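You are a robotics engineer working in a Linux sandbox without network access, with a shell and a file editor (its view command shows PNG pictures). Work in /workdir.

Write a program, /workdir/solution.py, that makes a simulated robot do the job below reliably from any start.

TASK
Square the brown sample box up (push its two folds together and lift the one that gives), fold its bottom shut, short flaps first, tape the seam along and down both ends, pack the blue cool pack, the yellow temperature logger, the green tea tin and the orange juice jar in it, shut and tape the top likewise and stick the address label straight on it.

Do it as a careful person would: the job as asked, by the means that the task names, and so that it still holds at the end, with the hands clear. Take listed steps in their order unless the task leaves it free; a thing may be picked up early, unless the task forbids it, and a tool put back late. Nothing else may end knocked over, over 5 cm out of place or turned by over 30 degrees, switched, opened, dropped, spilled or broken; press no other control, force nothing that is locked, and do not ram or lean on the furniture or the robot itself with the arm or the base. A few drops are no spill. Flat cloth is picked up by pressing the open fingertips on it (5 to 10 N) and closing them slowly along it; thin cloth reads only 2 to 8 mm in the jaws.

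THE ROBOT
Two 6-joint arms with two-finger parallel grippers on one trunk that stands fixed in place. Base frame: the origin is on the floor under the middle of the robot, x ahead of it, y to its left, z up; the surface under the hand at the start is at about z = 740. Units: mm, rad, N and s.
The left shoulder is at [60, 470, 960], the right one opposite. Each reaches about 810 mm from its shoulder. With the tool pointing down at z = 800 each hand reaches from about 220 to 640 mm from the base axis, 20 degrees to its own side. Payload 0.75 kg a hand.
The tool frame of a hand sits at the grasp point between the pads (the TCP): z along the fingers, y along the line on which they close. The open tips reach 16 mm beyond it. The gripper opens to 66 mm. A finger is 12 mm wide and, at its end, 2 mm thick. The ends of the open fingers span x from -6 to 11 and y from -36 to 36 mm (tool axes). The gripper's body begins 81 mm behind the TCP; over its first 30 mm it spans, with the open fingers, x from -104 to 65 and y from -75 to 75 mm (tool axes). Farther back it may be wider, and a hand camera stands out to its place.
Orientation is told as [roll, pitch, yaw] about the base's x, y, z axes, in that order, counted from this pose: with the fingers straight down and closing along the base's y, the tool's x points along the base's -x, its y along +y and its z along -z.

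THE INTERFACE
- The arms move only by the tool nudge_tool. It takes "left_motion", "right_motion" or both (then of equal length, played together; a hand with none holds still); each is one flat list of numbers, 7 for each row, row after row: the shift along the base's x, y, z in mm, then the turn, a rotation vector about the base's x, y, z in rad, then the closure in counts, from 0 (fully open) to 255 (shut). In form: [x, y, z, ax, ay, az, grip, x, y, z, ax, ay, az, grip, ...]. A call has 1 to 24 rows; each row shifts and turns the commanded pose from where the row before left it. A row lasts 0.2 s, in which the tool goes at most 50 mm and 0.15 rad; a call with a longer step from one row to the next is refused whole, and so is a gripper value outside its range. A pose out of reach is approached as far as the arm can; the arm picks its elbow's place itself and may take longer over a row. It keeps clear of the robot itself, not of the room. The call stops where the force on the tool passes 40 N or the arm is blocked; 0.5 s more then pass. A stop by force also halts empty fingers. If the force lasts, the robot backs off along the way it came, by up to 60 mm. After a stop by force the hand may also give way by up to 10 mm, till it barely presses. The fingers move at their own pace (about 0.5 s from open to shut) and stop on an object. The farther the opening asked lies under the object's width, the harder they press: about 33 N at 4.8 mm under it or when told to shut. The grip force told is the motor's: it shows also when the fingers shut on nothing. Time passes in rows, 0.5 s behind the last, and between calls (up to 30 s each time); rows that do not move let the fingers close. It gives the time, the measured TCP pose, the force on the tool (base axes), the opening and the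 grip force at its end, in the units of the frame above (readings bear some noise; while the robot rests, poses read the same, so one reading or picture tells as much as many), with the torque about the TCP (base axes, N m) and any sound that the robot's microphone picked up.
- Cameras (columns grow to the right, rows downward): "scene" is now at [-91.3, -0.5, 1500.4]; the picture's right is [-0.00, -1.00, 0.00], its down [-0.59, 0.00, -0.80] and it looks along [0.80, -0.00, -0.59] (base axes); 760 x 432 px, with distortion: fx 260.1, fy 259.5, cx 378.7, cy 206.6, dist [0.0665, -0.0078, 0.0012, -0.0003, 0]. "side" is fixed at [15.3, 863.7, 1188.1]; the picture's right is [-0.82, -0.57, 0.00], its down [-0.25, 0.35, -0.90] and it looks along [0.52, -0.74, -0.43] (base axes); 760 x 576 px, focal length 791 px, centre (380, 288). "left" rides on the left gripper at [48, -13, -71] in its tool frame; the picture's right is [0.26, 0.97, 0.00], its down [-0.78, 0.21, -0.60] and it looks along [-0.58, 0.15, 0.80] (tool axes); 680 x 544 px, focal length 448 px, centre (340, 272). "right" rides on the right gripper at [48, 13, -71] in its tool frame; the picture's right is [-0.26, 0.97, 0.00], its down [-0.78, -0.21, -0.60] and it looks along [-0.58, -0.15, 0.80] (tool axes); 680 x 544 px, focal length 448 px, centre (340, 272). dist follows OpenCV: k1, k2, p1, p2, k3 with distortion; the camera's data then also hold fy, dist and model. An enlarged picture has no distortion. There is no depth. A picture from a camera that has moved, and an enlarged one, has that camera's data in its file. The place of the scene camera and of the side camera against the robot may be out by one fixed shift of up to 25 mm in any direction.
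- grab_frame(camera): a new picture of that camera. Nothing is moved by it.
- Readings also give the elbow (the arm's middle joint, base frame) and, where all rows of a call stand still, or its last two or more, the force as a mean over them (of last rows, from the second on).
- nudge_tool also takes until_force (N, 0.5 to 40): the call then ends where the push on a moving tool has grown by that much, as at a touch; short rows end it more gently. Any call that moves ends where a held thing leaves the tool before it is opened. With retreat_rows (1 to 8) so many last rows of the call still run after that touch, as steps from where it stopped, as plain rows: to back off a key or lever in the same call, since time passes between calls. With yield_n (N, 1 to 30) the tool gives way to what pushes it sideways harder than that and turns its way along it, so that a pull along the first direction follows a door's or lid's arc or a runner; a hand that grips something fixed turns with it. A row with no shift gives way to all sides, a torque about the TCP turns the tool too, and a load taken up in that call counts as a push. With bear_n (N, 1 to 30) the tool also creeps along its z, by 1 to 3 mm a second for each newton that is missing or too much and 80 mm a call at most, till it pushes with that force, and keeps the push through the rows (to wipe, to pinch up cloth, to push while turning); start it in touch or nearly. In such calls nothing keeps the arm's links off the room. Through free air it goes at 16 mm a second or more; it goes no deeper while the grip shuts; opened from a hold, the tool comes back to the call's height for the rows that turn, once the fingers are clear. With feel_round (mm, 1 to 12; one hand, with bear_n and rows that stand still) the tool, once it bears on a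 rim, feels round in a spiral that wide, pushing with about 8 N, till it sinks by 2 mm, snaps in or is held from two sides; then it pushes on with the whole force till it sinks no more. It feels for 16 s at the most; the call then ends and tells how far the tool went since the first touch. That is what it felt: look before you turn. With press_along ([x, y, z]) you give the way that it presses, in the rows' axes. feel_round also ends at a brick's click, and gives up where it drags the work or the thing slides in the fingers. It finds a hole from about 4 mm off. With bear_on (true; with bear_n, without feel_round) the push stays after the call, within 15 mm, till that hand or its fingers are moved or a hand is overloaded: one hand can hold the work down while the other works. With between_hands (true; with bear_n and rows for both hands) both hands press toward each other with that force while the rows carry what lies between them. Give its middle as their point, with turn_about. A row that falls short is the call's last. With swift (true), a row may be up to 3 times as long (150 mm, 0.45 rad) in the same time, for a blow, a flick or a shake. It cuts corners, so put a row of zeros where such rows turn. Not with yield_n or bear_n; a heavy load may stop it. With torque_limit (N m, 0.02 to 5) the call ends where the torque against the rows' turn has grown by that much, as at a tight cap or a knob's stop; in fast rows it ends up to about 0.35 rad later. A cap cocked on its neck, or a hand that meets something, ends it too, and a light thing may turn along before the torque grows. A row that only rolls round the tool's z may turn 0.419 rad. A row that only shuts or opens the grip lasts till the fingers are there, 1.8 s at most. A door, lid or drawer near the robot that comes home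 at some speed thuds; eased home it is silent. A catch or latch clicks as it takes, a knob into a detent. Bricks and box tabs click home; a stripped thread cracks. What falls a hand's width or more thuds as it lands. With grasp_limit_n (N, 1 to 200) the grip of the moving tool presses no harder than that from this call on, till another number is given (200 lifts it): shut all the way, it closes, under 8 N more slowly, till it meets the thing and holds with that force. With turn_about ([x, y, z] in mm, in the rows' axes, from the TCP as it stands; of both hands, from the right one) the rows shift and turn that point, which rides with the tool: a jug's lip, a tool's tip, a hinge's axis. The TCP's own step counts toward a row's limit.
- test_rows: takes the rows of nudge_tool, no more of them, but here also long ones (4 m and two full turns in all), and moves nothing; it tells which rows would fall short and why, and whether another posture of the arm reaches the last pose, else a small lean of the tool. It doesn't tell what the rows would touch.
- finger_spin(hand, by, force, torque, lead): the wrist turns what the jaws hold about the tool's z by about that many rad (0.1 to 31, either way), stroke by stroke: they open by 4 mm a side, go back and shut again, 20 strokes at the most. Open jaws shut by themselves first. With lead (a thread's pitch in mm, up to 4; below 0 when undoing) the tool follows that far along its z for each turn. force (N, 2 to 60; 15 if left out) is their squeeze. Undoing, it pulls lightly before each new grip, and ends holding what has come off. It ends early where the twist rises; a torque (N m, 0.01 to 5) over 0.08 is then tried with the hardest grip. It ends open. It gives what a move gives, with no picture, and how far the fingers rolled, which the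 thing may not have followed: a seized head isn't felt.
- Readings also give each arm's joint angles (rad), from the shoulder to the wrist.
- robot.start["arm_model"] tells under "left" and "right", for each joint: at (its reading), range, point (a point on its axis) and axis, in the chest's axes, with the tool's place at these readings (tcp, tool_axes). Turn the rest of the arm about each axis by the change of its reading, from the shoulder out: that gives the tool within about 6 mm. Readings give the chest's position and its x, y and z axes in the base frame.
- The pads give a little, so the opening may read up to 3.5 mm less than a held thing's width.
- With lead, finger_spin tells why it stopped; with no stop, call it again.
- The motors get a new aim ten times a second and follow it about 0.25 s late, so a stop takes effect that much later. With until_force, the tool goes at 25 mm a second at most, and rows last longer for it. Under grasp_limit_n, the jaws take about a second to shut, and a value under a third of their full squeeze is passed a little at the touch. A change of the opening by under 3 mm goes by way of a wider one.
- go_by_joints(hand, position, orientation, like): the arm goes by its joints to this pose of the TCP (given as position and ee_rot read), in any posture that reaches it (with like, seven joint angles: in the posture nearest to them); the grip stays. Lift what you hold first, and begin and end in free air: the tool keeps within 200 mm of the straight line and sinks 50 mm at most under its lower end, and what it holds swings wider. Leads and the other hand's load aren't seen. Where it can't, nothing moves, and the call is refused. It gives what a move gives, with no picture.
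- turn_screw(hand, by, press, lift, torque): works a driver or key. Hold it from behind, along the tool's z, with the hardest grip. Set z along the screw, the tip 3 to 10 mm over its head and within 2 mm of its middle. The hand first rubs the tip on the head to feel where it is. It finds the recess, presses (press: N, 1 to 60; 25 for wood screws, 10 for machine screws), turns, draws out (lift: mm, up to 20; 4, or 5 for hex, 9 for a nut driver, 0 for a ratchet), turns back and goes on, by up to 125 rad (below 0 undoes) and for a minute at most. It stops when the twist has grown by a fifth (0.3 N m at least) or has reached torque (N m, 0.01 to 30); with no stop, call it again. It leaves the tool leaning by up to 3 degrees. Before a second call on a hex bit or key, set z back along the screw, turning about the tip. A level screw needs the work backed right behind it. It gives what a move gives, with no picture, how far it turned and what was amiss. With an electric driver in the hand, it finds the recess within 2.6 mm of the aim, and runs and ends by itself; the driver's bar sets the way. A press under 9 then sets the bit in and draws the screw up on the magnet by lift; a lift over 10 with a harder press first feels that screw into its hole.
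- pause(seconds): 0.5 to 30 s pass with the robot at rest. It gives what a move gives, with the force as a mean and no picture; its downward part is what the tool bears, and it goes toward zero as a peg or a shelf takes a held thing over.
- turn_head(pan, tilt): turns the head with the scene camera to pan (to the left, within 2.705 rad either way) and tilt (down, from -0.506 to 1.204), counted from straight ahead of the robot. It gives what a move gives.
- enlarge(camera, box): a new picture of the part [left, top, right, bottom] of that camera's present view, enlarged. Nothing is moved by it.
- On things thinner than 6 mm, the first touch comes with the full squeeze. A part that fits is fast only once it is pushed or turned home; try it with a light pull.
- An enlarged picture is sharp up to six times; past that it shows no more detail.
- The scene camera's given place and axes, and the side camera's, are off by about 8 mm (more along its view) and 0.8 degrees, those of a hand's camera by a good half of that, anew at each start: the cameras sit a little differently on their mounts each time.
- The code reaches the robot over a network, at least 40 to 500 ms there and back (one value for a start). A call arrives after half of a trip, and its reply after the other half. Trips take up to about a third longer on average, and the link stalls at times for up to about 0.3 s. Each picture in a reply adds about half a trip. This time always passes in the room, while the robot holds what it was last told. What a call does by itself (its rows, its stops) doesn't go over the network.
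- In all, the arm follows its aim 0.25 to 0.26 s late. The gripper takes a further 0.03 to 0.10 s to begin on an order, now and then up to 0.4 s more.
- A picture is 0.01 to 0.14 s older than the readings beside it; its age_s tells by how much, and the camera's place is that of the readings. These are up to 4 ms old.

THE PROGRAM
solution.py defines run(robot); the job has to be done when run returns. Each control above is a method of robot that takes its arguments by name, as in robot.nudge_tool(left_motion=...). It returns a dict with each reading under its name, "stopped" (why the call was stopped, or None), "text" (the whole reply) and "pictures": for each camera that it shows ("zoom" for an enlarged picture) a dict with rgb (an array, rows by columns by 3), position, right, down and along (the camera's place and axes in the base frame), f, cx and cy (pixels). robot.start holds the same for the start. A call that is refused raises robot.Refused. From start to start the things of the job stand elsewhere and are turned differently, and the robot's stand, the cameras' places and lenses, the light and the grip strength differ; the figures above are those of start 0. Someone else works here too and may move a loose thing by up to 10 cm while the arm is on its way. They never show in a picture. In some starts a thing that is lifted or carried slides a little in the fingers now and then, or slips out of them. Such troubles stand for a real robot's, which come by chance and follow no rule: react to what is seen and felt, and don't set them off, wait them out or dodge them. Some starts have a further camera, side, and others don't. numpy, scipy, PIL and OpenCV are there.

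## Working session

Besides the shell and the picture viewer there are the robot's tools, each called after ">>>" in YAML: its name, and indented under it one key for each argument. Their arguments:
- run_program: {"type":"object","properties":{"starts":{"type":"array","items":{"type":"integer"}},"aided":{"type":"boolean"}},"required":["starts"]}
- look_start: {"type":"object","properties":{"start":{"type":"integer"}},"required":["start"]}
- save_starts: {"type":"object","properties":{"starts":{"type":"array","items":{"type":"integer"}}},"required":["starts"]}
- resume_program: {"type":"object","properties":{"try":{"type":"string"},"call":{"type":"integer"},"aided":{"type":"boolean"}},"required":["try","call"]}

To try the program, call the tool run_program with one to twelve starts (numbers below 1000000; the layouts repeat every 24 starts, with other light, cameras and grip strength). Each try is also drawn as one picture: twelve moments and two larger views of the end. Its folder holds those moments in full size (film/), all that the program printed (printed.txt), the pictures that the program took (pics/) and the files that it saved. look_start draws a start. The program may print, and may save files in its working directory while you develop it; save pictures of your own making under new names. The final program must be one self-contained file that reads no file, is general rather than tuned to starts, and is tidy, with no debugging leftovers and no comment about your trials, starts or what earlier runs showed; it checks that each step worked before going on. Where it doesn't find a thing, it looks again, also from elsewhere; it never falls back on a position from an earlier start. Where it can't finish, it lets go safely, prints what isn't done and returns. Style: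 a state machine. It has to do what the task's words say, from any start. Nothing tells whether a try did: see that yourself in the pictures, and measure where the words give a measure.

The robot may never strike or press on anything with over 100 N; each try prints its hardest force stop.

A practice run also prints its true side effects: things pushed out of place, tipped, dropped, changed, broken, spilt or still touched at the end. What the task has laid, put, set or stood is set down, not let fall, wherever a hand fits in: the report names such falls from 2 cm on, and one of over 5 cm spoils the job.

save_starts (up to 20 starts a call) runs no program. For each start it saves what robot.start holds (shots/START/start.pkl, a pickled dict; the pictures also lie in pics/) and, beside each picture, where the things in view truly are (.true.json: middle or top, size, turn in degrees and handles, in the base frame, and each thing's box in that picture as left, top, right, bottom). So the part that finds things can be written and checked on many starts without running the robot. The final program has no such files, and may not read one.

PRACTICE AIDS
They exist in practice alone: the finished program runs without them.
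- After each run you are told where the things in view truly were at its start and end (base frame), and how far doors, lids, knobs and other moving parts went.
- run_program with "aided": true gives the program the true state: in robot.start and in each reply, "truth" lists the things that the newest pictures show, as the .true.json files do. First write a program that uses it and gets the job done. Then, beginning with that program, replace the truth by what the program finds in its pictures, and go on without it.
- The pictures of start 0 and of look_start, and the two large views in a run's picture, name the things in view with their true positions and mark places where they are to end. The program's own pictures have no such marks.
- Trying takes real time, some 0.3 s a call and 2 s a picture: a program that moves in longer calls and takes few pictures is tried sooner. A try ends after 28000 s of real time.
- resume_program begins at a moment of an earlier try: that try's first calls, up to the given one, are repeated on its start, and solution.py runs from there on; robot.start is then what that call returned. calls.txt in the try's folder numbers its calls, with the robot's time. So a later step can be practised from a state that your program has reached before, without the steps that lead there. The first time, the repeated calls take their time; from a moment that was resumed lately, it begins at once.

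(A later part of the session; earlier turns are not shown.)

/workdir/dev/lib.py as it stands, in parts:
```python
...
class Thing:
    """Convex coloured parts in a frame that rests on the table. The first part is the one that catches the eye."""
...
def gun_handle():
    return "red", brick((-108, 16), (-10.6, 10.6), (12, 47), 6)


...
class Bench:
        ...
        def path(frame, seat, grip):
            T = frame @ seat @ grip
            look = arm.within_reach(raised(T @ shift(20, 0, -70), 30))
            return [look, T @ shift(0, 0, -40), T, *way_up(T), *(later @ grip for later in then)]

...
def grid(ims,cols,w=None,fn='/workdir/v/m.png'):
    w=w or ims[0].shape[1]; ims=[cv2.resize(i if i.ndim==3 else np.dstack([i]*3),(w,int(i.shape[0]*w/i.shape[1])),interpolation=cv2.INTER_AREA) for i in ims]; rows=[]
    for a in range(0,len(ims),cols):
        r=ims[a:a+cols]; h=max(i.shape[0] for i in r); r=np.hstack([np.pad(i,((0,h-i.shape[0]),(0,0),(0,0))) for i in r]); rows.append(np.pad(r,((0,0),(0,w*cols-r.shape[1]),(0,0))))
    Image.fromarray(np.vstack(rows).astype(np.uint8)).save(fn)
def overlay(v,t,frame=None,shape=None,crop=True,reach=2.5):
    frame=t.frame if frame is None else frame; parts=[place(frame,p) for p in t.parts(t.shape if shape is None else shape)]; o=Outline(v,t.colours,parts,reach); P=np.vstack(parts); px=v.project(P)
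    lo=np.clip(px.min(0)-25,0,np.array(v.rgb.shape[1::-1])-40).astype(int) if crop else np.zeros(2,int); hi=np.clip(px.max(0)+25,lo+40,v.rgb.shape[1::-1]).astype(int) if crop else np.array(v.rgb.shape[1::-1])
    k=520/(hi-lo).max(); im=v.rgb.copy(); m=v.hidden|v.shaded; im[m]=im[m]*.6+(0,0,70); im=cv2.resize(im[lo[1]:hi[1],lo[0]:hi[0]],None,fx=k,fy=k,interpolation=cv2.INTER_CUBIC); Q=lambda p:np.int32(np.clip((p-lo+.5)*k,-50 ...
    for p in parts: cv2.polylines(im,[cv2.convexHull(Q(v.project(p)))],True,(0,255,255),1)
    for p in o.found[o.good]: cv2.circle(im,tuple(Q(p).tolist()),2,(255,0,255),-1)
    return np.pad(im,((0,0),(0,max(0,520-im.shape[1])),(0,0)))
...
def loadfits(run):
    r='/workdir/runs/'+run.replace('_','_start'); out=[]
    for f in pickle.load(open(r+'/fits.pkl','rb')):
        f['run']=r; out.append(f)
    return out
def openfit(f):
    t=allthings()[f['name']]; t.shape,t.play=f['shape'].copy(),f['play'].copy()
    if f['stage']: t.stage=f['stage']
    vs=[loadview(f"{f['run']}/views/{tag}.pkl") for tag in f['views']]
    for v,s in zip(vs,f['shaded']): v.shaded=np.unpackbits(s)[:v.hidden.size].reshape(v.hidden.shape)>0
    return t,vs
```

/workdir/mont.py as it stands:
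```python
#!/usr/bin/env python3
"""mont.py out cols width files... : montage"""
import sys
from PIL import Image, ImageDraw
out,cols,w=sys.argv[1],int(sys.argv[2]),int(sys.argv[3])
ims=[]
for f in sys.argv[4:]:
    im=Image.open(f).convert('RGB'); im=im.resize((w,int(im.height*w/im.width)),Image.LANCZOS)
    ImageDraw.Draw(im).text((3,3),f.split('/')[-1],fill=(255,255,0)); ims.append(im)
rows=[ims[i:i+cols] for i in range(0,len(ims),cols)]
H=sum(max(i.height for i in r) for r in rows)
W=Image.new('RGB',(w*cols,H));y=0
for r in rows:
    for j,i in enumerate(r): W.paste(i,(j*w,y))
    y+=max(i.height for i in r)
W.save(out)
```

>>> run_program:
  starts: [2,6,7,3,9,14,19]
  aided: true

```text
start 2: the program ran to its end; ended at 1288 s after 696 calls; force stops 2, the hardest at 40 N; side effects: parcel gun is still touched; picture: runs/055_start2/film.png
truly, at the start (base frame, mm): brown sample box middle [485.0, 24.0, 742.0], turned -94.0 degrees; blue cool pack middle [388.0, 288.0, 752.0], turned 22.0 degrees; brown sample box inside top [441.0, 28.0, 828.0], turned -94.0 degrees; yellow temperature logger middle [515.0, 210.0, 750.0], turned -64.0 degrees; green tea tin middle [422.0, 435.0, 760.0], turned -111.0 degrees; orange juice jar middle [593.0, 337.0, 770.0], turned -30.0 degrees; address label middle [394.0, -546.0, 815.0], turned -81.0 degrees; brown sample box left bottom flap middle [398.0, 66.0, 749.0], turned to 0.0 degrees (shut 90.0, open 0.0); brown sample box back bottom flap middle [378.0, -138.0, 752.0], turned to 0.0 degrees (shut 90.0, open 0.0); brown sample box front bottom flap middle [391.0, 31.0, 742.0], turned to 0.0 degrees (shut 90.0, open 0.0); brown sample box left wall middle [488.0, 59.0, 749.0], turned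 to 2.0 degrees (shut 90.0, open 0.0); brown sample box back wall middle [472.0, -145.0, 752.0], turned to 178.0 degrees (shut 90.0, open 0.0); brown sample box left top flap middle [577.0, 52.0, 749.0], turned to 0.0 degrees (shut 90.0, open 0.0); brown sample box front top flap middle [579.0, 17.0, 742.0], turned to 0.0 degrees (shut 90.0, open 0.0); brown sample box back top flap middle [566.0, -152.0, 752.0], turned to 0.0 degrees (shut 90.0, open 0.0)
truly, at the end (base frame, mm): brown sample box middle [496.0, 16.0, 792.0], turned -42.0 degrees; blue cool pack middle [437.0, -50.0, 759.0], turned 137.0 degrees; brown sample box inside top [438.0, -49.0, 748.0], turned -42.0 degrees; yellow temperature logger middle [433.0, -52.0, 781.0], turned -43.0 degrees; green tea tin middle [475.0, -4.0, 763.0], turned 32.0 degrees; orange juice jar middle [397.0, -96.0, 774.0], turned -132.0 degrees; address label middle [398.0, -546.0, 815.0], turned -84.0 degrees; red tape gun middle [708.0, -281.0, 1021.0], turned 132.0 degrees; brown sample box back top flap middle [402.0, -87.0, 869.0], turned to 53.5 degrees (shut 90.0, open 0.0); brown sample box front top flap middle [472.0, -10.0, 869.0], turned to 53.5 degrees (shut 90.0, open 0.0); brown sample box left top flap middle [379.0, 4.0, 841.0], turned to 87.8 degrees (shut 90.0, open 0.0); brown sample box right top flap middle [496.0, -101.0, 841.0], turned to 87.8 degrees (shut 90.0, open 0.0); brown sample box left wall middle [346.0, 33.0, 792.0], turned to 90.2 degrees (shut 90.0, open 0.0); brown sample box back wall middle [379.0, -113.0, 792.0], turned to 89.8 degrees (shut 90.0, open 0.0); brown sample box left bottom flap middle [379.0, 4.0, 745.0], turned to 89.8 degrees (shut 90.0, open 0.0); brown sample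 box right wall middle [528.0, -130.0, 792.0], turned to 90.2 degrees (shut 90.0, open 0.0)
truly, parts that move: brown sample box left bottom flap turns from 90 (shut) to 0 (open) degrees: 0 at the start, 0 to 158.9 on the way, 89.8 at the end; brown sample box back bottom flap turns from 90 (shut) to 0 (open) degrees: 0 at the start, 0 to 90.7 on the way, 90 at the end; brown sample box front bottom flap turns from 90 (shut) to 0 (open) degrees: 0 at the start, 0 to 90.6 on the way, 90 at the end; brown sample box left wall turns from 90 (shut) to 0 (open) degrees: 2 at the start, 2 to 135 on the way, 90.2 at the end; brown sample box back wall turns from 90 (shut) to 0 (open) degrees: 178 at the start, 45 to 178 on the way, 89.8 at the end; brown sample box left top flap turns from 90 (shut) to 0 (open) degrees: 0 at the start, 0 to 159.5 on the way, 87.8 at the end; brown sample box front top flap turns from 90 (shut) to 0 (open) degrees: 0 at the start, -69.8 to 90.6 on the way, 53.5 at the end; brown sample box back top flap turns from 90 (shut) to 0 (open) degrees: 0 at the start, -70.2 to 90.5 on the way, 53.5 at the end
225 Trouble in check_tape: the seam is not taped
292 Trouble in tape: the tape gun is caught and pries my fingers open
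311 Trouble in check_tape: the seam is not taped
640 Trouble in tape: stopped in row 5 (right hand): the arm was blocked
643 Trouble in put_back: stopped in row 5 (right hand): the arm was blocked
645 Trouble in return_gun: stopped in row 4 (right hand): the force on the tool passed its limit at 40 N
648 Trouble in put_back: stopped in row 4 (right hand): the force on the tool passed its limit at 40 N
664 Trouble in check_tape: the seam is not taped
693 Trouble in check_gun: stopped in row 6 (right hand): the arm was blocked
696 Trouble in put_back: stopped in row 5 (right hand): the arm was blocked
EXC too many troubles
ended in hold_shut top call 696
real 1339 cpu 51

start 6: the program ran to its end; ended at 1061 s after 574 calls; force stops 0; side effects: none; picture: runs/055_start6/film.png
truly, at the start (base frame, mm): brown sample box middle [459.0, 48.0, 742.0], turned -82.0 degrees; blue cool pack middle [454.0, 355.0, 752.0], turned -19.0 degrees; brown sample box inside top [415.0, 41.0, 828.0], turned -82.0 degrees; yellow temperature logger middle [681.0, 257.0, 750.0], turned -97.0 degrees; green tea tin middle [332.0, 302.0, 760.0], turned 48.0 degrees; orange juice jar middle [561.0, 248.0, 770.0], turned 8.0 degrees; address label middle [420.0, -567.0, 815.0], turned -94.0 degrees; brown sample box back bottom flap middle [391.0, -134.0, 752.0], turned to 0.0 degrees (shut 90.0, open 0.0); brown sample box front bottom flap middle [366.0, 34.0, 742.0], turned to 0.0 degrees (shut 90.0, open 0.0); brown sample box back wall middle [484.0, -120.0, 752.0], turned to 178.0 degrees (shut 90.0, open 0.0); brown sample box left bottom flap middle [365.0, 69.0, 749.0], turned to 0.0 degrees (shut 90.0, open 0.0); brown sample box left wall middle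 [454.0, 83.0, 749.0], turned to 2.0 degrees (shut 90.0, open 0.0); brown sample box back top flap middle [577.0, -107.0, 752.0], turned to 0.0 degrees (shut 90.0, open 0.0); brown sample box front top flap middle [552.0, 62.0, 742.0], turned to 0.0 degrees (shut 90.0, open 0.0); brown sample box left top flap middle [543.0, 96.0, 749.0], turned to 0.0 degrees (shut 90.0, open 0.0); red tape gun middle [526.0, -359.0, 769.0], turned 15.0 degrees
truly, at the end (base frame, mm): brown sample box middle [464.0, 44.0, 792.0], turned -39.0 degrees; blue cool pack middle [405.0, -28.0, 759.0], turned -39.0 degrees; brown sample box inside top [410.0, -23.0, 748.0], turned -39.0 degrees; yellow temperature logger middle [401.0, -30.0, 781.0], turned -39.0 degrees; green tea tin middle [448.0, 21.0, 763.0], turned -131.0 degrees; orange juice jar middle [371.0, -72.0, 774.0], turned -41.0 degrees; address label middle [383.0, -56.0, 845.0], turned -128.0 degrees; label feeder middle [446.0, -569.0, 777.0], turned -94.0 degrees; red tape gun middle [529.0, -360.0, 769.0], turned 14.0 degrees
truly, parts that move: brown sample box back bottom flap turns from 90 (shut) to 0 (open) degrees: 0 at the start, 0 to 90.4 on the way, 90 at the end; brown sample box front bottom flap turns from 90 (shut) to 0 (open) degrees: 0 at the start, 0 to 90.4 on the way, 90 at the end; brown sample box back wall turns from 90 (shut) to 0 (open) degrees: 178 at the start, 45 to 178 on the way, 90.2 at the end; brown sample box left bottom flap turns from 90 (shut) to 0 (open) degrees: 0 at the start, 0 to 158.7 on the way, 89.7 at the end; brown sample box left wall turns from 90 (shut) to 0 (open) degrees: 2 at the start, 2 to 135 on the way, 89.8 at the end; brown sample box back top flap turns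 from 90 (shut) to 0 (open) degrees: 0 at the start, -70.8 to 90.5 on the way, 90.3 at the end; brown sample box front top flap turns from 90 (shut) to 0 (open) degrees: 0 at the start, -69.3 to 90.5 on the way, 90.2 at the end; brown sample box left top flap turns from 90 (shut) to 0 (open) degrees: 0 at the start, 0 to 159.1 on the way, 90.3 at the end
186 Trouble in check_tape: the tape has gaps
label q 1.0 [-1.4  2.   1. ]
The parcel is done.
ended in done top call 574
real 1022 cpu 37

start 7: the program ran to its end; ended at 1082 s after 520 calls; force stops 1, the hardest at 42 N; side effects: none; picture: runs/055_start7/film.png
truly, at the start (base frame, mm): brown sample box middle [414.0, 61.0, 742.0], turned -83.0 degrees; blue cool pack middle [502.0, 464.0, 752.0], turned -8.0 degrees; brown sample box inside top [369.0, 55.0, 828.0], turned -83.0 degrees; yellow temperature logger middle [430.0, 342.0, 750.0], turned 27.0 degrees; green tea tin middle [346.0, 442.0, 760.0], turned 80.0 degrees; orange juice jar middle [470.0, 251.0, 770.0], turned -173.0 degrees; address label middle [384.0, -498.0, 815.0], turned -83.0 degrees; brown sample box back bottom flap middle [341.0, -120.0, 752.0], turned to 0.0 degrees (shut 90.0, open 0.0); brown sample box front bottom flap middle [320.0, 49.0, 742.0], turned to 0.0 degrees (shut 90.0, open 0.0); brown sample box left bottom flap middle [320.0, 84.0, 749.0], turned to 0.0 degrees (shut 90.0, open 0.0); brown sample box back wall middle [435.0, -108.0, 752.0], turned to 178.0 degrees (shut 90.0, open 0.0); brown sample box left wall middle [409.0, 95.0, 749.0], turned to 2.0 degrees (shut 90.0, open 0.0); brown sample box back top flap middle [528.0, -96.0, 752.0], turned to 0.0 degrees (shut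 90.0, open 0.0); brown sample box front top flap middle [507.0, 72.0, 742.0], turned to 0.0 degrees (shut 90.0, open 0.0); brown sample box left top flap middle [498.0, 107.0, 749.0], turned to 0.0 degrees (shut 90.0, open 0.0); red tape gun middle [407.0, -305.0, 769.0], turned 2.0 degrees
truly, at the end (base frame, mm): brown sample box middle [416.0, 58.0, 792.0], turned -38.0 degrees; blue cool pack middle [361.0, -15.0, 759.0], turned -37.0 degrees; brown sample box inside top [363.0, -10.0, 748.0], turned -38.0 degrees; yellow temperature logger middle [360.0, -17.0, 781.0], turned 141.0 degrees; green tea tin middle [400.0, 35.0, 763.0], turned -125.0 degrees; orange juice jar middle [326.0, -61.0, 774.0], turned -37.0 degrees; address label middle [337.0, -45.0, 845.0], turned -127.0 degrees; label feeder middle [410.0, -495.0, 777.0], turned -83.0 degrees; red tape gun middle [409.0, -304.0, 769.0], turned 1.0 degrees
truly, parts that move: brown sample box back bottom flap turns from 90 (shut) to 0 (open) degrees: 0 at the start, 0 to 90.4 on the way, 90 at the end; brown sample box front bottom flap turns from 90 (shut) to 0 (open) degrees: 0 at the start, 0 to 90.5 on the way, 90 at the end; brown sample box left bottom flap turns from 90 (shut) to 0 (open) degrees: 0 at the start, 0 to 159.1 on the way, 89.7 at the end; brown sample box back wall turns from 90 (shut) to 0 (open) degrees: 178 at the start, 45 to 178 on the way, 90.6 at the end; brown sample box left wall turns from 90 (shut) to 0 (open) degrees: 2 at the start, 2 to 135 on the way, 89.4 at the end; brown sample box back top flap turns from 90 (shut) to 0 (open) degrees: 0 at the start, -70.3 to 90.4 on the way, 90.3 at the end; brown sample box front top flap turns from 90 (shut) to 0 (open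) degrees: 0 at the start, -68.3 to 90.4 on the way, 90.2 at the end; brown sample box left top flap turns from 90 (shut) to 0 (open) degrees: 0 at the start, 0 to 158.7 on the way, 90 at the end
84 Trouble in stand_up: stopped in row 3 (left hand): the force on the tool passed its limit at 42 N
label q 1.0 [-1.   1.2  1.3]
The parcel is done.
ended in done top call 520
real 1056 cpu 37

start 3: the program ran to its end; ended at 827 s after 395 calls; force stops 1, the hardest at 40 N; side effects: parcel back bottom is still touched; parcel front bottom is still touched; picture: runs/055_start3/film.png
truly, at the start (base frame, mm): brown sample box middle [415.0, 170.0, 742.0], turned -90.0 degrees; blue cool pack middle [585.0, 454.0, 752.0], turned 176.0 degrees; brown sample box inside top [370.0, 170.0, 828.0], turned -90.0 degrees; yellow temperature logger middle [416.0, 466.0, 750.0], turned -163.0 degrees; green tea tin middle [301.0, 328.0, 760.0], turned 100.0 degrees; orange juice jar middle [407.0, 358.0, 770.0], turned 14.0 degrees; address label middle [410.0, -390.0, 815.0], turned -90.0 degrees; brown sample box back bottom flap middle [321.0, 0.0, 752.0], turned to 0.0 degrees (shut 90.0, open 0.0); brown sample box back wall middle [415.0, 0.0, 752.0], turned to 178.0 degrees (shut 90.0, open 0.0); brown sample box back top flap middle [509.0, 0.0, 752.0], turned to 0.0 degrees (shut 90.0, open 0.0); brown sample box front bottom flap middle [321.0, 170.0, 742.0], turned to 0.0 degrees (shut 90.0, open 0.0); brown sample box left bottom flap middle [325.0, 205.0, 749.0], turned to 0.0 degrees (shut 90.0, open 0.0); brown sample box left wall middle [415.0, 205.0, 749.0], turned to 2.0 degrees (shut 90.0, open 0.0); red tape gun middle [424.0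, -233.0, 769.0], turned 5.0 degrees; brown sample box front top flap middle [509.0, 170.0, 742.0], turned to 0.0 degrees (shut 90.0, open 0.0); brown sample box left top flap middle [505.0, 205.0, 749.0], turned to 0.0 degrees (shut 90.0, open 0.0)
truly, at the end (base frame, mm): brown sample box middle [336.0, -65.0, 876.0], turned -30.0 degrees; blue cool pack middle [585.0, 454.0, 752.0], turned 176.0 degrees; brown sample box inside top [380.0, 10.0, 921.0], turned -30.0 degrees; yellow temperature logger middle [416.0, 466.0, 750.0], turned -163.0 degrees; green tea tin middle [301.0, 328.0, 760.0], turned 100.0 degrees; orange juice jar middle [407.0, 358.0, 770.0], turned 14.0 degrees; address label middle [450.0, -398.0, 815.0], turned -99.0 degrees; brown sample box left bottom flap middle [310.0, 52.0, 923.0], turned to 90.0 degrees (shut 90.0, open 0.0); brown sample box back bottom flap middle [397.0, 50.0, 927.0], turned to 90.3 degrees (shut 90.0, open 0.0); brown sample box front bottom flap middle [358.0, -28.0, 927.0], turned to 90.3 degrees (shut 90.0, open 0.0); brown sample box left wall middle [272.0, 72.0, 876.0], turned to 91.7 degrees (shut 90.0, open 0.0); brown sample box back wall middle [419.0, 87.0, 876.0], turned to 88.3 degrees (shut 90.0, open 0.0); red tape gun middle [424.0, -236.0, 769.0], turned 4.0 degrees; brown sample box right bottom flap middle [445.0, -29.0, 923.0], turned to 90.0 degrees (shut 90.0, open 0.0); brown sample box left top flap middle [272.0, 72.0, 786.0], turned to 0.0 degrees (shut 90.0, open 0.0); label feeder middle [476.0, -402.0, 777.0], turned -99.0 degrees
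truly, parts that move: brown sample box back bottom flap turns from 90 (shut) to 0 (open) degrees: 0 at the start, 0 to 90.5 on the way, 90.3 at the end; brown sample box back wall turns from 90 (shut) to 0 (open) degrees: 178 at the start, 45 to 178 on the way, 88.3 at the end; brown sample box back top flap turns from 90 (shut) to 0 (open) degrees: 0 at the start, -1.8 to 2 on the way, -1.8 at the end; brown sample box front bottom flap turns from 90 (shut) to 0 (open) degrees: 0 at the start, 0 to 90.5 on the way, 90.3 at the end; brown sample box left bottom flap turns from 90 (shut) to 0 (open) degrees: 0 at the start, 0 to 158.9 on the way, 90 at the end; brown sample box left wall turns from 90 (shut) to 0 (open) degrees: 2 at the start, 2 to 135 on the way, 91.7 at the end; brown sample box front top flap turns from 90 (shut) to 0 (open) degrees: 0 at the start, 0 to 4 on the way, 4 at the end; brown sample box left top flap turns from 90 (shut) to 0 (open) degrees: 0 at the start, 0 to 0 on the way, 0 at the end
64 Trouble in square_up: stopped in row 4 (left hand): the force on the tool passed its limit at 40 N
255 Trouble in check_tape: the seam is not taped
362 Trouble in check_tape: the tape has gaps
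Not done: shut and tape its bottom, pack the cool pack, pack the temperature logger, pack the tea tin, pack the juice jar, shut and tape its top, stick the label on straight, put the tape gun back in its place
ended in done bottom call 395
real 809 cpu 33

start 9: the program ran to its end; ended at 1001 s after 564 calls; force stops 0; side effects: none; picture: runs/055_start9/film.png
truly, at the start (base frame, mm): brown sample box middle [380.0, 17.0, 742.0], turned -94.0 degrees; blue cool pack middle [487.0, 307.0, 752.0], turned 177.0 degrees; brown sample box inside top [336.0, 20.0, 828.0], turned -94.0 degrees; yellow temperature logger middle [428.0, 439.0, 750.0], turned 36.0 degrees; green tea tin middle [298.0, 250.0, 760.0], turned 47.0 degrees; orange juice jar middle [451.0, 192.0, 770.0], turned 19.0 degrees; address label middle [454.0, -576.0, 815.0], turned -57.0 degrees; brown sample box back bottom flap middle [274.0, -146.0, 752.0], turned to 0.0 degrees (shut 90.0, open 0.0); brown sample box left wall middle [383.0, 52.0, 749.0], turned to 2.0 degrees (shut 90.0, open 0.0); brown sample box left bottom flap middle [293.0, 58.0, 749.0], turned to 0.0 degrees (shut 90.0, open 0.0); brown sample box back wall middle [368.0, -153.0, 752.0], turned to 178.0 degrees (shut 90.0, open 0.0); brown sample box front bottom flap middle [287.0, 24.0, 742.0], turned to 0.0 degrees (shut 90.0, open 0.0); brown sample box left top flap middle [472.0, 45.0, 749.0], turned to 0.0 degrees (shut 90.0, open 0.0); brown sample box front top flap middle [474.0, 10.0, 742.0], turned to 0.0 degrees (shut 90.0, open 0.0); brown sample box back top flap middle [461.0, -160.0, 752.0], turned to 0.0 degrees (shut 90.0, open 0.0)
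truly, at the end (base frame, mm): brown sample box middle [425.0, 50.0, 792.0], turned -38.0 degrees; blue cool pack middle [367.0, -23.0, 759.0], turned 141.0 degrees; brown sample box inside top [371.0, -18.0, 748.0], turned -38.0 degrees; yellow temperature logger middle [363.0, -23.0, 781.0], turned 141.0 degrees; green tea tin middle [406.0, 29.0, 763.0], turned -121.0 degrees; orange juice jar middle [330.0, -67.0, 774.0], turned -39.0 degrees; address label middle [340.0, -51.0, 845.0], turned -128.0 degrees; label feeder middle [476.0, -561.0, 777.0], turned -57.0 degrees; red tape gun middle [516.0, -349.0, 769.0], turned -10.0 degrees
truly, parts that move: brown sample box back bottom flap turns from 90 (shut) to 0 (open) degrees: 0 at the start, 0 to 90.5 on the way, 90 at the end; brown sample box left wall turns from 90 (shut) to 0 (open) degrees: 2 at the start, 2 to 135 on the way, 90 at the end; brown sample box left bottom flap turns from 90 (shut) to 0 (open) degrees: 0 at the start, 0 to 158.9 on the way, 89.7 at the end; brown sample box back wall turns from 90 (shut) to 0 (open) degrees: 178 at the start, 45 to 178 on the way, 90 at the end; brown sample box front bottom flap turns from 90 (shut) to 0 (open) degrees: 0 at the start, 0 to 90.5 on the way, 90 at the end; brown sample box left top flap turns from 90 (shut) to 0 (open) degrees: 0 at the start, 0 to 158.9 on the way, 90 at the end; brown sample box front top flap turns from 90 (shut) to 0 (open) degrees: 0 at the start, -67.5 to 90.5 on the way, 90.2 at the end; brown sample box back top flap turns from 90 (shut) to 0 (open) degrees: 0 at the start, -72 to 90.5 on the way, 90.3 at the end
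196 Trouble in check_tape: the tape has gaps
label q 1.0 [-4.9  0.5  0.5]
The parcel is done.
ended in done top call 564
real 1036 cpu 38

start 14: the program ran to its end; ended at 759 s after 375 calls; force stops 0; side effects: parcel back bottom is still touched; parcel front bottom is still touched; picture: runs/055_start14/film.png
truly, at the start (base frame, mm): brown sample box middle [350.0, 217.0, 742.0], turned -58.0 degrees; blue cool pack middle [540.0, 480.0, 752.0], turned 76.0 degrees; brown sample box inside top [312.0, 194.0, 828.0], turned -58.0 degrees; yellow temperature logger middle [440.0, 443.0, 750.0], turned 107.0 degrees; green tea tin middle [314.0, 599.0, 760.0], turned -9.0 degrees; orange juice jar middle [339.0, 448.0, 770.0], turned 114.0 degrees; address label middle [345.0, -342.0, 815.0], turned -118.0 degrees; brown sample box back bottom flap middle [359.0, 23.0, 752.0], turned to 0.0 degrees (shut 90.0, open 0.0); brown sample box front bottom flap middle [270.0, 168.0, 742.0], turned to 0.0 degrees (shut 90.0, open 0.0); brown sample box left bottom flap middle [255.0, 200.0, 749.0], turned to 0.0 degrees (shut 90.0, open 0.0); brown sample box back wall middle [439.0, 72.0, 752.0], turned to 178.0 degrees (shut 90.0, open 0.0); brown sample box left wall middle [332.0, 247.0, 749.0], turned to 2.0 degrees (shut 90.0, open 0.0); brown sample box back top flap middle [519.0, 122.0, 752.0], turned to 0.0 degrees (shut 90.0, open 0.0); brown sample box front top flap middle [430.0, 266.0, 742.0], turned to 0.0 degrees (shut 90.0, open 0.0); brown sample box left top flap middle [408.0, 294.0, 749.0], turned to 0.0 degrees (shut 90.0, open 0.0); red tape gun middle [476.0, -155.0, 769.0], turned 8.0 degrees
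truly, at the end (base frame, mm): brown sample box middle [310.0, -35.0, 876.0], turned -28.0 degrees; blue cool pack middle [540.0, 480.0, 752.0], turned 76.0 degrees; brown sample box inside top [350.0, 42.0, 921.0], turned -28.0 degrees; yellow temperature logger middle [440.0, 443.0, 750.0], turned 107.0 degrees; green tea tin middle [314.0, 599.0, 760.0], turned -9.0 degrees; orange juice jar middle [339.0, 448.0, 770.0], turned 114.0 degrees; address label middle [345.0, -342.0, 815.0], turned -118.0 degrees; brown sample box left bottom flap middle [281.0, 78.0, 923.0], turned to 90.0 degrees (shut 90.0, open 0.0); brown sample box front bottom flap middle [330.0, 4.0, 927.0], turned to 90.3 degrees (shut 90.0, open 0.0); brown sample box back bottom flap middle [371.0, 80.0, 927.0], turned to 90.3 degrees (shut 90.0, open 0.0); brown sample box left wall middle [243.0, 99.0, 876.0], turned to 89.5 degrees (shut 90.0, open 0.0); brown sample box back wall middle [391.0, 119.0, 876.0], turned to 90.5 degrees (shut 90.0, open 0.0); red tape gun middle [475.0, -154.0, 769.0], turned 7.0 degrees; brown sample box right bottom flap middle [420.0, 6.0, 923.0], turned to 90.0 degrees (shut 90.0, open 0.0); brown sample box left top flap middle [243.0, 99.0, 786.0], turned to 0.0 degrees (shut 90.0, open 0.0); brown sample box right wall middle [458.0, -14.0, 876.0], turned to 89.5 degrees (shut 90.0, open 0.0)
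truly, parts that move: brown sample box back bottom flap turns from 90 (shut) to 0 (open) degrees: 0 at the start, 0 to 90.7 on the way, 90.3 at the end; brown sample box front bottom flap turns from 90 (shut) to 0 (open) degrees: 0 at the start, 0 to 90.7 on the way, 90.3 at the end; brown sample box left bottom flap turns from 90 (shut) to 0 (open) degrees: 0 at the start, 0 to 159 on the way, 90 at the end; brown sample box back wall turns from 90 (shut) to 0 (open) degrees: 178 at the start, 45 to 178 on the way, 90.5 at the end; brown sample box left wall turns from 90 (shut) to 0 (open) degrees: 2 at the start, 2 to 135 on the way, 89.5 at the end; brown sample box back top flap turns from 90 (shut) to 0 (open) degrees: 0 at the start, -0.9 to 1.2 on the way, 1.2 at the end; brown sample box front top flap turns from 90 (shut) to 0 (open) degrees: 0 at the start, 0 to 3.8 on the way, 3.8 at the end; brown sample box left top flap turns from 90 (shut) to 0 (open) degrees: 0 at the start, 0 to 0 on the way, 0 at the end
234 Trouble in check_tape: the tape has gaps
342 Trouble in check_tape: the tape has gaps
Not done: shut and tape its bottom, pack the cool pack, pack the temperature logger, pack the tea tin, pack the juice jar, shut and tape its top, stick the label on straight, put the tape gun back in its place
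ended in done bottom call 375
real 815 cpu 33

start 19: the program ran to its end; ended at 991 s after 428 calls; force stops 0; side effects: parcel back bottom is still touched; parcel front bottom is still touched; picture: runs/055_start19/film.png
truly, at the start (base frame, mm): brown sample box middle [486.0, 202.0, 742.0], turned -93.0 degrees; blue cool pack middle [469.0, 426.0, 752.0], turned 12.0 degrees; brown sample box inside top [441.0, 204.0, 828.0], turned -93.0 degrees; yellow temperature logger middle [431.0, 553.0, 750.0], turned -42.0 degrees; green tea tin middle [322.0, 418.0, 760.0], turned -174.0 degrees; orange juice jar middle [327.0, 545.0, 770.0], turned 144.0 degrees; address label middle [373.0, -418.0, 815.0], turned -63.0 degrees; brown sample box back bottom flap middle [383.0, 37.0, 752.0], turned to 0.0 degrees (shut 90.0, open 0.0); brown sample box right bottom flap middle [385.0, 1.0, 745.0], turned to -0.0 degrees (shut 90.0, open 0.0); brown sample box back wall middle [477.0, 32.0, 752.0], turned to 178.0 degrees (shut 90.0, open 0.0); brown sample box front bottom flap middle [392.0, 206.0, 742.0], turned to 0.0 degrees (shut 90.0, open 0.0); brown sample box left bottom flap middle [398.0, 241.0, 749.0], turned to 0.0 degrees (shut 90.0, open 0.0); red tape gun middle [411.0, -199.0, 769.0], turned -8.0 degrees; brown sample box left wall middle [488.0, 237.0, 749.0], turned to 2.0 degrees (shut 90.0, open 0.0); brown sample box back top flap middle [571.0, 27.0, 752.0], turned to 0.0 degrees (shut 90.0, open 0.0); brown sample box front top flap middle [579.0, 197.0, 742.0], turned to 0.0 degrees (shut 90.0, open 0.0)
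truly, at the end (base frame, mm): brown sample box middle [315.0, -36.0, 876.0], turned -30.0 degrees; blue cool pack middle [469.0, 426.0, 752.0], turned 12.0 degrees; brown sample box inside top [358.0, 39.0, 921.0], turned -30.0 degrees; yellow temperature logger middle [431.0, 553.0, 750.0], turned -42.0 degrees; green tea tin middle [322.0, 418.0, 760.0], turned -174.0 degrees; orange juice jar middle [327.0, 545.0, 770.0], turned 144.0 degrees; address label middle [373.0, -418.0, 815.0], turned -63.0 degrees; brown sample box left bottom flap middle [289.0, 81.0, 923.0], turned to 90.0 degrees (shut 90.0, open 0.0); brown sample box back bottom flap middle [376.0, 80.0, 927.0], turned to 90.3 degrees (shut 90.0, open 0.0); brown sample box front bottom flap middle [337.0, 2.0, 927.0], turned to 90.3 degrees (shut 90.0, open 0.0); brown sample box left wall middle [251.0, 101.0, 876.0], turned to 91.4 degrees (shut 90.0, open 0.0); brown sample box back wall middle [398.0, 117.0, 876.0], turned to 88.6 degrees (shut 90.0, open 0.0); red tape gun middle [409.0, -204.0, 769.0], turned -9.0 degrees; brown sample box right bottom flap middle [424.0, 0.0, 923.0], turned to 90.1 degrees (shut 90.0, open 0.0); brown sample box left top flap middle [251.0, 101.0, 786.0], turned to 0.0 degrees (shut 90.0, open 0.0); brown sample box back top flap middle [398.0, 118.0, 783.0], turned to -1.5 degrees (shut 90.0, open 0.0)
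truly, parts that move: brown sample box back bottom flap turns from 90 (shut) to 0 (open) degrees: 0 at the start, 0 to 90.7 on the way, 90.3 at the end; brown sample box right bottom flap turns from 90 (shut) to 0 (open) degrees: -0 at the start, -0 to 158.7 on the way, 90.1 at the end; brown sample box back wall turns from 90 (shut) to 0 (open) degrees: 178 at the start, 45 to 178 on the way, 88.6 at the end; brown sample box front bottom flap turns from 90 (shut) to 0 (open) degrees: 0 at the start, 0 to 90.7 on the way, 90.3 at the end; brown sample box left bottom flap turns from 90 (shut) to 0 (open) degrees: 0 at the start, 0 to 159.1 on the way, 90 at the end; brown sample box left wall turns from 90 (shut) to 0 (open) degrees: 2 at the start, 2 to 135 on the way, 91.4 at the end; brown sample box back top flap turns from 90 (shut) to 0 (open) degrees: 0 at the start, -1.5 to 1 on the way, -1.5 at the end; brown sample box front top flap turns from 90 (shut) to 0 (open) degrees: 0 at the start, 0 to 3.3 on the way, 3.3 at the end
156 Trouble in check_gun: stopped in row 5 (right hand): the arm was blocked
192 Trouble in check_gun: stopped in row 6 (right hand): the arm was blocked
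269 Trouble in check_tape: the seam is not taped
295 Trouble in check_gun: stopped in row 5 (right hand): the arm was blocked
394 Trouble in check_tape: the tape has gaps
Not done: shut and tape its bottom, pack the cool pack, pack the temperature logger, pack the tea tin, pack the juice jar, shut and tape its top, stick the label on straight, put the tape gun back in its place
ended in done bottom call 428
real 938 cpu 38
```

```bash
cd /workdir; for s in 2 3 14 19; do echo "--- $s"; grep -E "^==|held|  T |  M.*(tape|strip)" runs/055_start$s/notes.txt | sed -e 's/ t [0-9]* cpu.*//; s/ bottom call//; s/ top call/ T/; s/held tape gun//' | awk '/take_gun/{p=1} p' | cut -c1-130 | ./f 2400 | head -c 2600; done
```

```text
--- 2
== take_gun 137
== check_gun 147
 149 q 0.00 [0 0 -0 0 0 0] w 21.7 true off [1.4 -0.3 1] [2.1 0.4 9.2] tilt 94
== take_gun 156
== check_gun 164
 166 q 0.00 [0 0 0 0 0 0] w 21.7 true off [1.9 -0.6 -1.6] [2.4 0.2 11.9] tilt 97
== take_gun 173
== check_gun 181
 183 q 0.00 [0 0 -0 0 0 0] w 21.6 true off [4.2 -0.7 -1.2] [4.9 0.2 10] tilt 96
== tape 184
== return_gun 211
== check_tape 224
 M 225 strip [0 0 0 0 0 0 0 0 0 0 0 0]
 M 225 strip [0 0 0]
 T 225 check_tape the seam is not taped
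== hold_shut 229
== take_gun 238
== check_gun 249
 251 q 0.00 [0 0 0 0 0 0] w 21.9 true off [2 -0 1.1] [2.3 -0.3 9.6] tilt 95
== take_gun 258
== check_gun 266
 268 q 1.00 [-14.6 0.3 6 -0 1.9 -0] w 22.1 true off [17.8 -0.6 -4.2] [18.8 -0.4 3.9] tilt 96
== take_gun 275
== check_gun 284
 286 q 1.00 [-11.5 0.4 4.3 -0 1.4 0] w 21.7 true off [13.5 -1.4 -3.7] [13.7 -0 3.9] tilt 96
== tape 287
 T 292 tape the tape gun is caught and pries my fingers open
== return_gun 306
== check_tape 310
 M 311 strip [0 0 0 0 0 0 0 0 0 0 0 0]
 M 311 strip [0 0 0]
 T 311 check_tape the seam is not taped
== hold_shut 315
== take_gun 324
== check_gun 334
 336 q 1.00 [-12.7 0.5 5.1 0 1.6 -0] w 21.8 true off [15.3 -1.2 -4.2] [15.9 -0.2 4.3] tilt 96
== tape 337
== return_gun 368
== check_tape 381
 M 382 strip [9 9 9 9 9 9 9 9 9 9 9 9]
 M 382 strip [10 9 9]
 M 384 strip [9 9 9 9 9 9 9 9 9 9 9 9]
 M 384 strip [10 9 9]
 M 386 tape [4 4 4]
== turn_over 388
== check_turned 429
 M 432 strip [0 0 0 0 0 0 0 0 0 0 0 0]
 M 432 strip [0 1 1]
== spread_flaps T 434
== pack T 443
== check_packed T 462
== pack T 465
== check_packed T 486
== pack T 489
== check_packed T 508
== pack T 511
== check_packed T 553
== fold_short_flaps T 556
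== fold_long_flaps T 564
== hold_shut T 590
== take_gun T 603
== check_gun T 613
 615 q 1.00 [4.7 0.7 2.6 -0 2.9 -0] w 21.8 true off [-0 -0.9 0.3] [-0.2 -0.9 5.2] tilt 95
== tape T 616
 T 640 tape stopped in row 5 (right hand): the arm was blocked; the commanded pose is now the measured one
 T 643 put_back stopped in row 5 (right hand): the arm was blocked; the commanded pose is now the measured one
== return_gun T 644
 T 645 return_gun stopped in row 4 (right hand): the force on the tool passed its limit at 40 N (the readings are from after the 
 T 648 put_back stopped in row 4 (right hand): the force on the tool passed its limit at 40 N (the readings are from after the st
== return_gun T 649
== check_tape T 663
 M 664 strip [0 0 0 0 0 0 0 0 0 0 0 0]
 M 664 strip [0 0 7]
 T 664 check_tape the seam is not taped
== hold_shut T 668
== take_gun T 680
== check_gun T 690
 692 q 0.00 [0 0 0 0 0 0] --- 3
== take_gun 167
== check_gun 177
 179 q 0.00 [-0 0 0 0 0 0] w 21.7 true off [-0.4 1.1 -1.8] [-0.2 1.1 8.9] tilt 96
== take_gun 186
== check_gun 194
 196 q 0.00 [0 0 -0 0 0 0] w 21.8 true off [-0.2 1.6 -1.5] [-0.1 1.6 8.2] tilt 96
== take_gun 203
== check_gun 211
 213 q 0.00 [0 0 0 0 0 0] w 21.9 true off [-0.5 2.1 -1.7] [-0.3 1.7 7.5] tilt 96
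== tape 214
== return_gun 241
== check_tape 254
 M 255 strip [0 0 0 0 0 0 0 0 0 0 0 0]
 M 255 strip [0 9 0]
 T 255 check_tape the seam is not taped
== hold_shut 259
== take_gun 268
== check_gun 278
 280 q 0.00 [0 0 0 0 0 0] w 21.6 true off [-0.5 1.4 -0.5] [-0.3 1.4 6.5] tilt 95
== take_gun 287
== check_gun 296
 298 q 0.00 [0 0 -0 0 0 0] w 21.9 true off [-1.2 1.5 -1.4] [-0.7 1.1 7.5] tilt 96
== take_gun 305
== check_gun 313
 315 q 0.00 [0 0 0 0 0 0] w 21.7 true off [-1.4 1.8 -0.6] [-0.5 0.7 8.6] tilt 95
== tape 316
== return_gun 343
== check_tape 356
 M 357 strip [0 0 0 0 9 9 9 9 9 9 9 9]
 M 357 strip [10 10 9]
 M 359 strip [0 0 0 0 9 9 9 9 9 9 9 9]
 M 359 strip [10 9 9]
 M 361 tape [0 0 0]
 T 362 check_tape the tape has gaps
== hold_shut 366
== take_gun 375
== check_gun 385
 387 q 0.00 [0 0 0 0 0 0] w 21.6 true off [-0.9 1.9 -0.8] [-0.2 1.3 8] tilt 95
== take_gun 394
--- 14
== take_gun 140
== check_gun 150
 152 q 0.00 [0 0 0 0 0 0] w 21.6 true off [1.7 -0.2 0.9] [1.9 1.4 7.1] tilt 95
== take_gun 159
== check_gun 167
 169 q 0.00 [0 0 -0 0 0 0] w 21.8 true off [2 0.1 0.7] [2.5 0.9 8.6] tilt 95
== take_gun 176
== check_gun 184
 186 q 0.00 [0 0 0 0 0 0] w 21.7 true off [2.2 0.2 -0.6] [2.4 1.4 8.1] tilt 95
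== tape 187
== return_gun 215
== check_tape 228
 M 229 strip [0 0 0 0 0 0 9 9 9 9 9 9]
 M 229 strip [0 0 9]
 M 231 strip [0 0 0 0 0 0 9 9 9 9 9 9]
 M 231 strip [0 0 9]
 M 233 tape [0 0 0]
 T 234 check_tape the tape has gaps
== hold_shut 238
== take_gun 247
== check_gun 257
 259 q 0.00 [0 0 0 0 0 0] w 21.9 true off [1.7 -0.3 1.6] [2.1 0.9 7.7] tilt 94
== take_gun 266
== check_gun 274
 276 q 0.00 [0 0 0 0 0 0] w 21.8 true off [1.7 0.2 1] [1.8 1.5 6.8] tilt 94
== take_gun 283
== check_gun 291
 293 q 0.00 [-0 0 0 0 0 0] w 21.8 true off [2.6 0.2 -0.7] [2.6 1.9 9.7] tilt 96
== tape 294
== return_gun 323
== check_tape 336
 M 337 strip [0 0 0 0 0 0 9 9 9 9 9 9]
 M 337 strip [10 9 9]
 M 339 strip [0 0 0 0 0 0 9 9 9 9 9 9]
 M 339 strip [10 9 9]
 M 341 tape [0 0 0]
 T 342 check_tape the tape has gaps
== hold_shut 346
== take_gun 355
== check_gun 365
 367 q 0.00 [0 0 0 0 0 0] w 21.8 true off [1.9 -0.7 -0.6] [2.8 1.6 8.7] tilt 96
== take_gun 374
--- 19
== take_gun 143
== check_gun 153
 155 q 0.00 [0 0 -0 0 0 0] w 21.7 true off [0.9 0.7 -1.1] [1.5 0.2 8.8] tilt 96
 T 156 check_gun stopped in row 5 (right hand): the arm was blocked; the commanded pose is now the measured one
== hold_shut 170
== take_gun 179
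== check_gun 189
 191 q 0.00 [-0 0 0 0 0 0] w 21.6 true off [0.3 0.4 0.1] [0.7 -0 8.5] tilt 95
 T 192 check_gun stopped in row 6 (right hand): the arm was blocked; the commanded pose is now the measured one
== hold_shut 206
== take_gun 215
== check_gun 225
 227 q 0.00 [0 0 0 0 0 0] w 21.9 true off [-0.6 0.4 1.3] [0.3 -0.4 8] tilt 95
== tape 228
== return_gun 255
== check_tape 268
 M 269 strip [0 0 0 0 0 0 0 0 0 0 0 0]
 M 269 strip [0 0 0]
 T 269 check_tape the seam is not taped
== hold_shut 273
== take_gun 282
== check_gun 292
 294 q 0.00 [-0 0 -0 0 0 0] w 21.6 true off [-0.6 0.4 1] [0.1 -0 8.6] tilt 95
 T 295 check_gun stopped in row 5 (right hand): the arm was blocked; the commanded pose is now the measured one
== hold_shut 309
== take_gun 318
== check_gun 328
 330 q 0.00 [-0 0 0 0 0 0] w 21.9 true off [0.2 1.2 -1.1] [1 0.6 10.4] tilt 96
== take_gun 337
== check_gun 345
 347 q 0.00 [0 0 0 0 0 0] w 21.8 true off [0.6 0.9 1.4] [0.9 0.5 8.6] tilt 94
== tape 348
== return_gun 375
== check_tape 388
 M 389 strip [0 9 9 9 9 9 9 9 9 10 9 9]
 M 389 strip [10 9 9]
 M 391 strip [0 9 9 9 9 9 9 9 10 9 9 9]
 M 391 strip [10 9 9]
 M 393 tape [0 0 0]
 T 394 check_tape the tape has gaps
== hold_shut 398
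== take_gun 408
== check_gun 418
 420 q 0.00 [0 0 0 0 0 0] w 21.7 true off [1.8 1.2 0.4] [2.5 0.6 8.9] tilt 95
== take_gun 427
```

```bash
cd /workdir && cat fv; cat dev/off.py | head -50; python3 mont.py v/m.png 3 500 runs/055_start2/views/0149_head.png runs/055_start2/views/0615_head.png runs/055_start3/views/0179_head.png runs/055_start14/views/0152_head.png runs/055_start19/views/0155_head.png runs/055_start2/views/0692_head.png
```

```text
#!/usr/bin/env python3
# fv run_start:call ... : overlays of saved fits -> v/m.png
import sys; sys.path.insert(0,'/workdir/dev')
from lib import *
ims=[]
for a in sys.argv[1:]:
    run,ns=a.split(':')
    for n in ns.split(','):
        f=[f for f in loadfits(run) if f['n']==int(n)][-1]; t,vs=openfit(f)
        for v in vs: im=overlay(v,t,*f['r'][1:]); cv2.putText(im,f'{run}:{n}',(4,16),0,.55,(255,255,0),1); ims.append(im)
grid(ims,3,480)
# ---- offline helpers
import pickle,glob,os,sys,json
from PIL import Image
np.set_printoptions(precision=1, suppress=True, linewidth=200)
def loadview(f):
    f=f[:-4]; v=View.__new__(View); v.__dict__.update(pickle.load(open(f+'.pkl','rb'))); v.rgb=np.array(Image.open(f+'.png').convert('RGB')); v.file=f; v.masks={}; v.shaded=np.zeros(v.rgb.shape[:2],bool); v.hidden=np.unpackbits(v.hid).reshape(-1)[:v.shaded.size].reshape(v.shaded.shape)>0 if hasattr(v,'hid') else v.shaded; return v
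def views(run,pat='*'): return [loadview(f) for f in sorted(glob.glob(f'/workdir/runs/{run}/views/{pat}.png'))]
class FakeRobot:
    def __init__(s,i=3): s.start=pickle.load(open(f'/workdir/shots/{i}/start.pkl','rb'))
def grid(ims,cols,w=None,fn='/workdir/v/m.png'):
    w=w or ims[0].shape[1]; ims=[cv2.resize(i if i.ndim==3 else np.dstack([i]*3),(w,int(i.shape[0]*w/i.shape[1])),interpolation=cv2.INTER_AREA) for i in ims]; rows=[]
    for a in range(0,len(ims),cols):
        r=ims[a:a+cols]; h=max(i.shape[0] for i in r); r=np.hstack([np.pad(i,((0,h-i.shape[0]),(0,0),(0,0))) for i in r]); rows.append(np.pad(r,((0,0),(0,w*cols-r.shape[1]),(0,0))))
    Image.fromarray(np.vstack(rows).astype(np.uint8)).save(fn)
def overlay(v,t,frame=None,shape=None,crop=True,reach=2.5):
    frame=t.frame if frame is None else frame; parts=[place(frame,p) for p in t.parts(t.shape if shape is None else shape)]; o=Outline(v,t.colours,parts,reach); P=np.vstack(parts); px=v.project(P)
    lo=np.clip(px.min(0)-25,0,np.array(v.rgb.shape[1::-1])-40).astype(int) if crop else np.zeros(2,int); hi=np.clip(px.max(0)+25,lo+40,v.rgb.shape[1::-1]).astype(int) if crop else np.array(v.rgb.shape[1::-1])
    k=520/(hi-lo).max(); im=v.rgb.copy(); m=v.hidden|v.shaded; im[m]=im[m]*.6+(0,0,70); im=cv2.resize(im[lo[1]:hi[1],lo[0]:hi[0]],None,fx=k,fy=k,interpolation=cv2.INTER_CUBIC); Q=lambda p:np.int32(np.clip((p-lo+.5)*k,-5000,5000))
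    for p in parts: cv2.polylines(im,[cv2.convexHull(Q(v.project(p)))],True,(0,255,255),1)
    for p in o.found[o.good]: cv2.circle(im,tuple(Q(p).tolist()),2,(255,0,255),-1)
    return np.pad(im,((0,0),(0,max(0,520-im.shape[1])),(0,0)))
def allthings(): return {t.name:t for t in [Box(),tape_gun(),Label(),*goods()]}
def loadfits(run):
    r='/workdir/runs/'+run.replace('_','_start'); out=[]
    for f in pickle.load(open(r+'/fits.pkl','rb')):
        f['run']=r; out.append(f)
    return out
def openfit(f):
    t=allthings()[f['name']]; t.shape,t.play=f['shape'].copy(),f['play'].copy()
    if f['stage']: t.stage=f['stage']
    vs=[loadview(f"{f['run']}/views/{tag}.pkl") for tag in f['views']]
    for v,s in zip(vs,f['shaded']): v.shaded=np.unpackbits(s)[:v.hidden.size].reshape(v.hidden.shape)>0
    return t,vs
```

View /workdir/v/m.png

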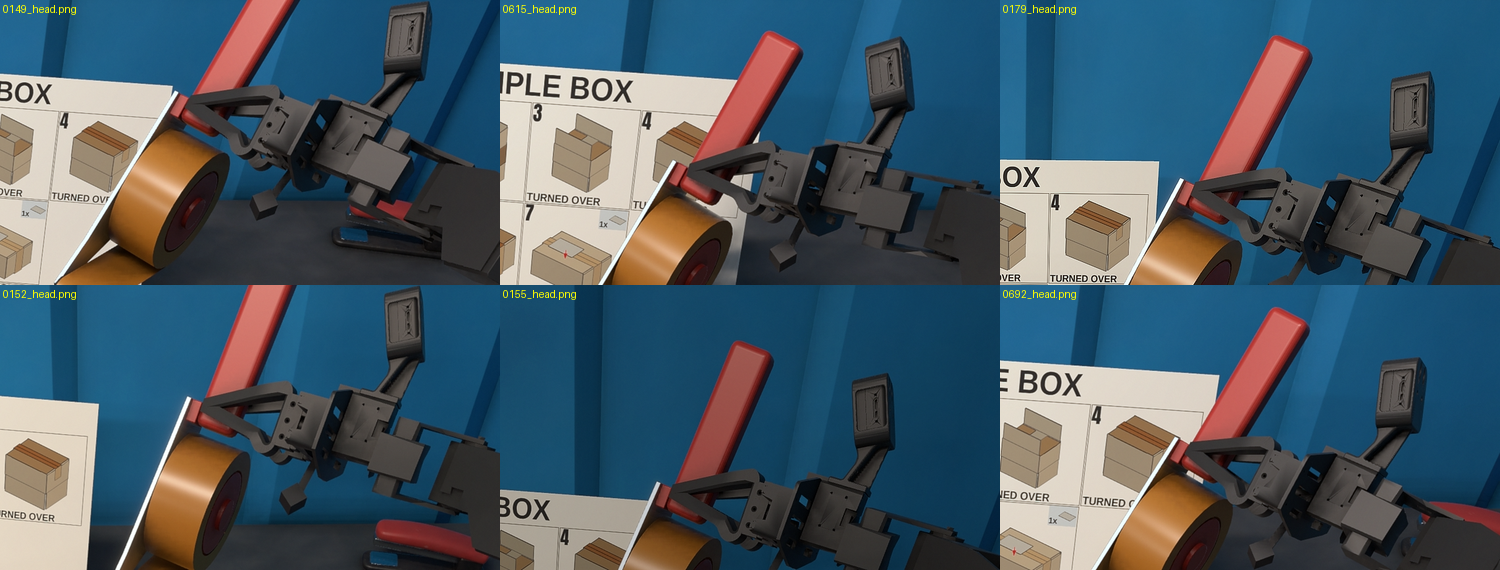

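```bash
cd /workdir && cat > dev/a63.py <<'E'
import sys; sys.path.insert(0,'/workdir/dev')
from lib import *
ims=[]
for run,n in (('055_2',149),('055_3',179),('055_19',155)):
    fs=[f for f in loadfits(run) if f['n']==n]; f=max(fs,key=lambda f:f['r'][0]); print([round(x['r'][0],2) for x in fs])
    t,vs=openfit(f); ims.append(overlay(vs[0],t,fs[0]['guess'],crop=False)); ims.append(overlay(vs[0],Thing('h',360,gun_handle()),f['r'][1],crop=False,reach=4))
grid(ims[::2]+ims[1::2],3,500)
E
python3 dev/a63.py
```

```text
[np.float64(0.53), np.float64(0.38), np.float64(0.52), np.float64(0.36), np.float64(0.56), np.float64(0.28)]
[np.float64(0.52), np.float64(0.35), np.float64(0.59), np.float64(0.35), np.float64(0.59), np.float64(0.29)]
[np.float64(0.53), np.float64(0.53), np.float64(0.58), np.float64(0.58), np.float64(0.58), np.float64(0.33)]
```

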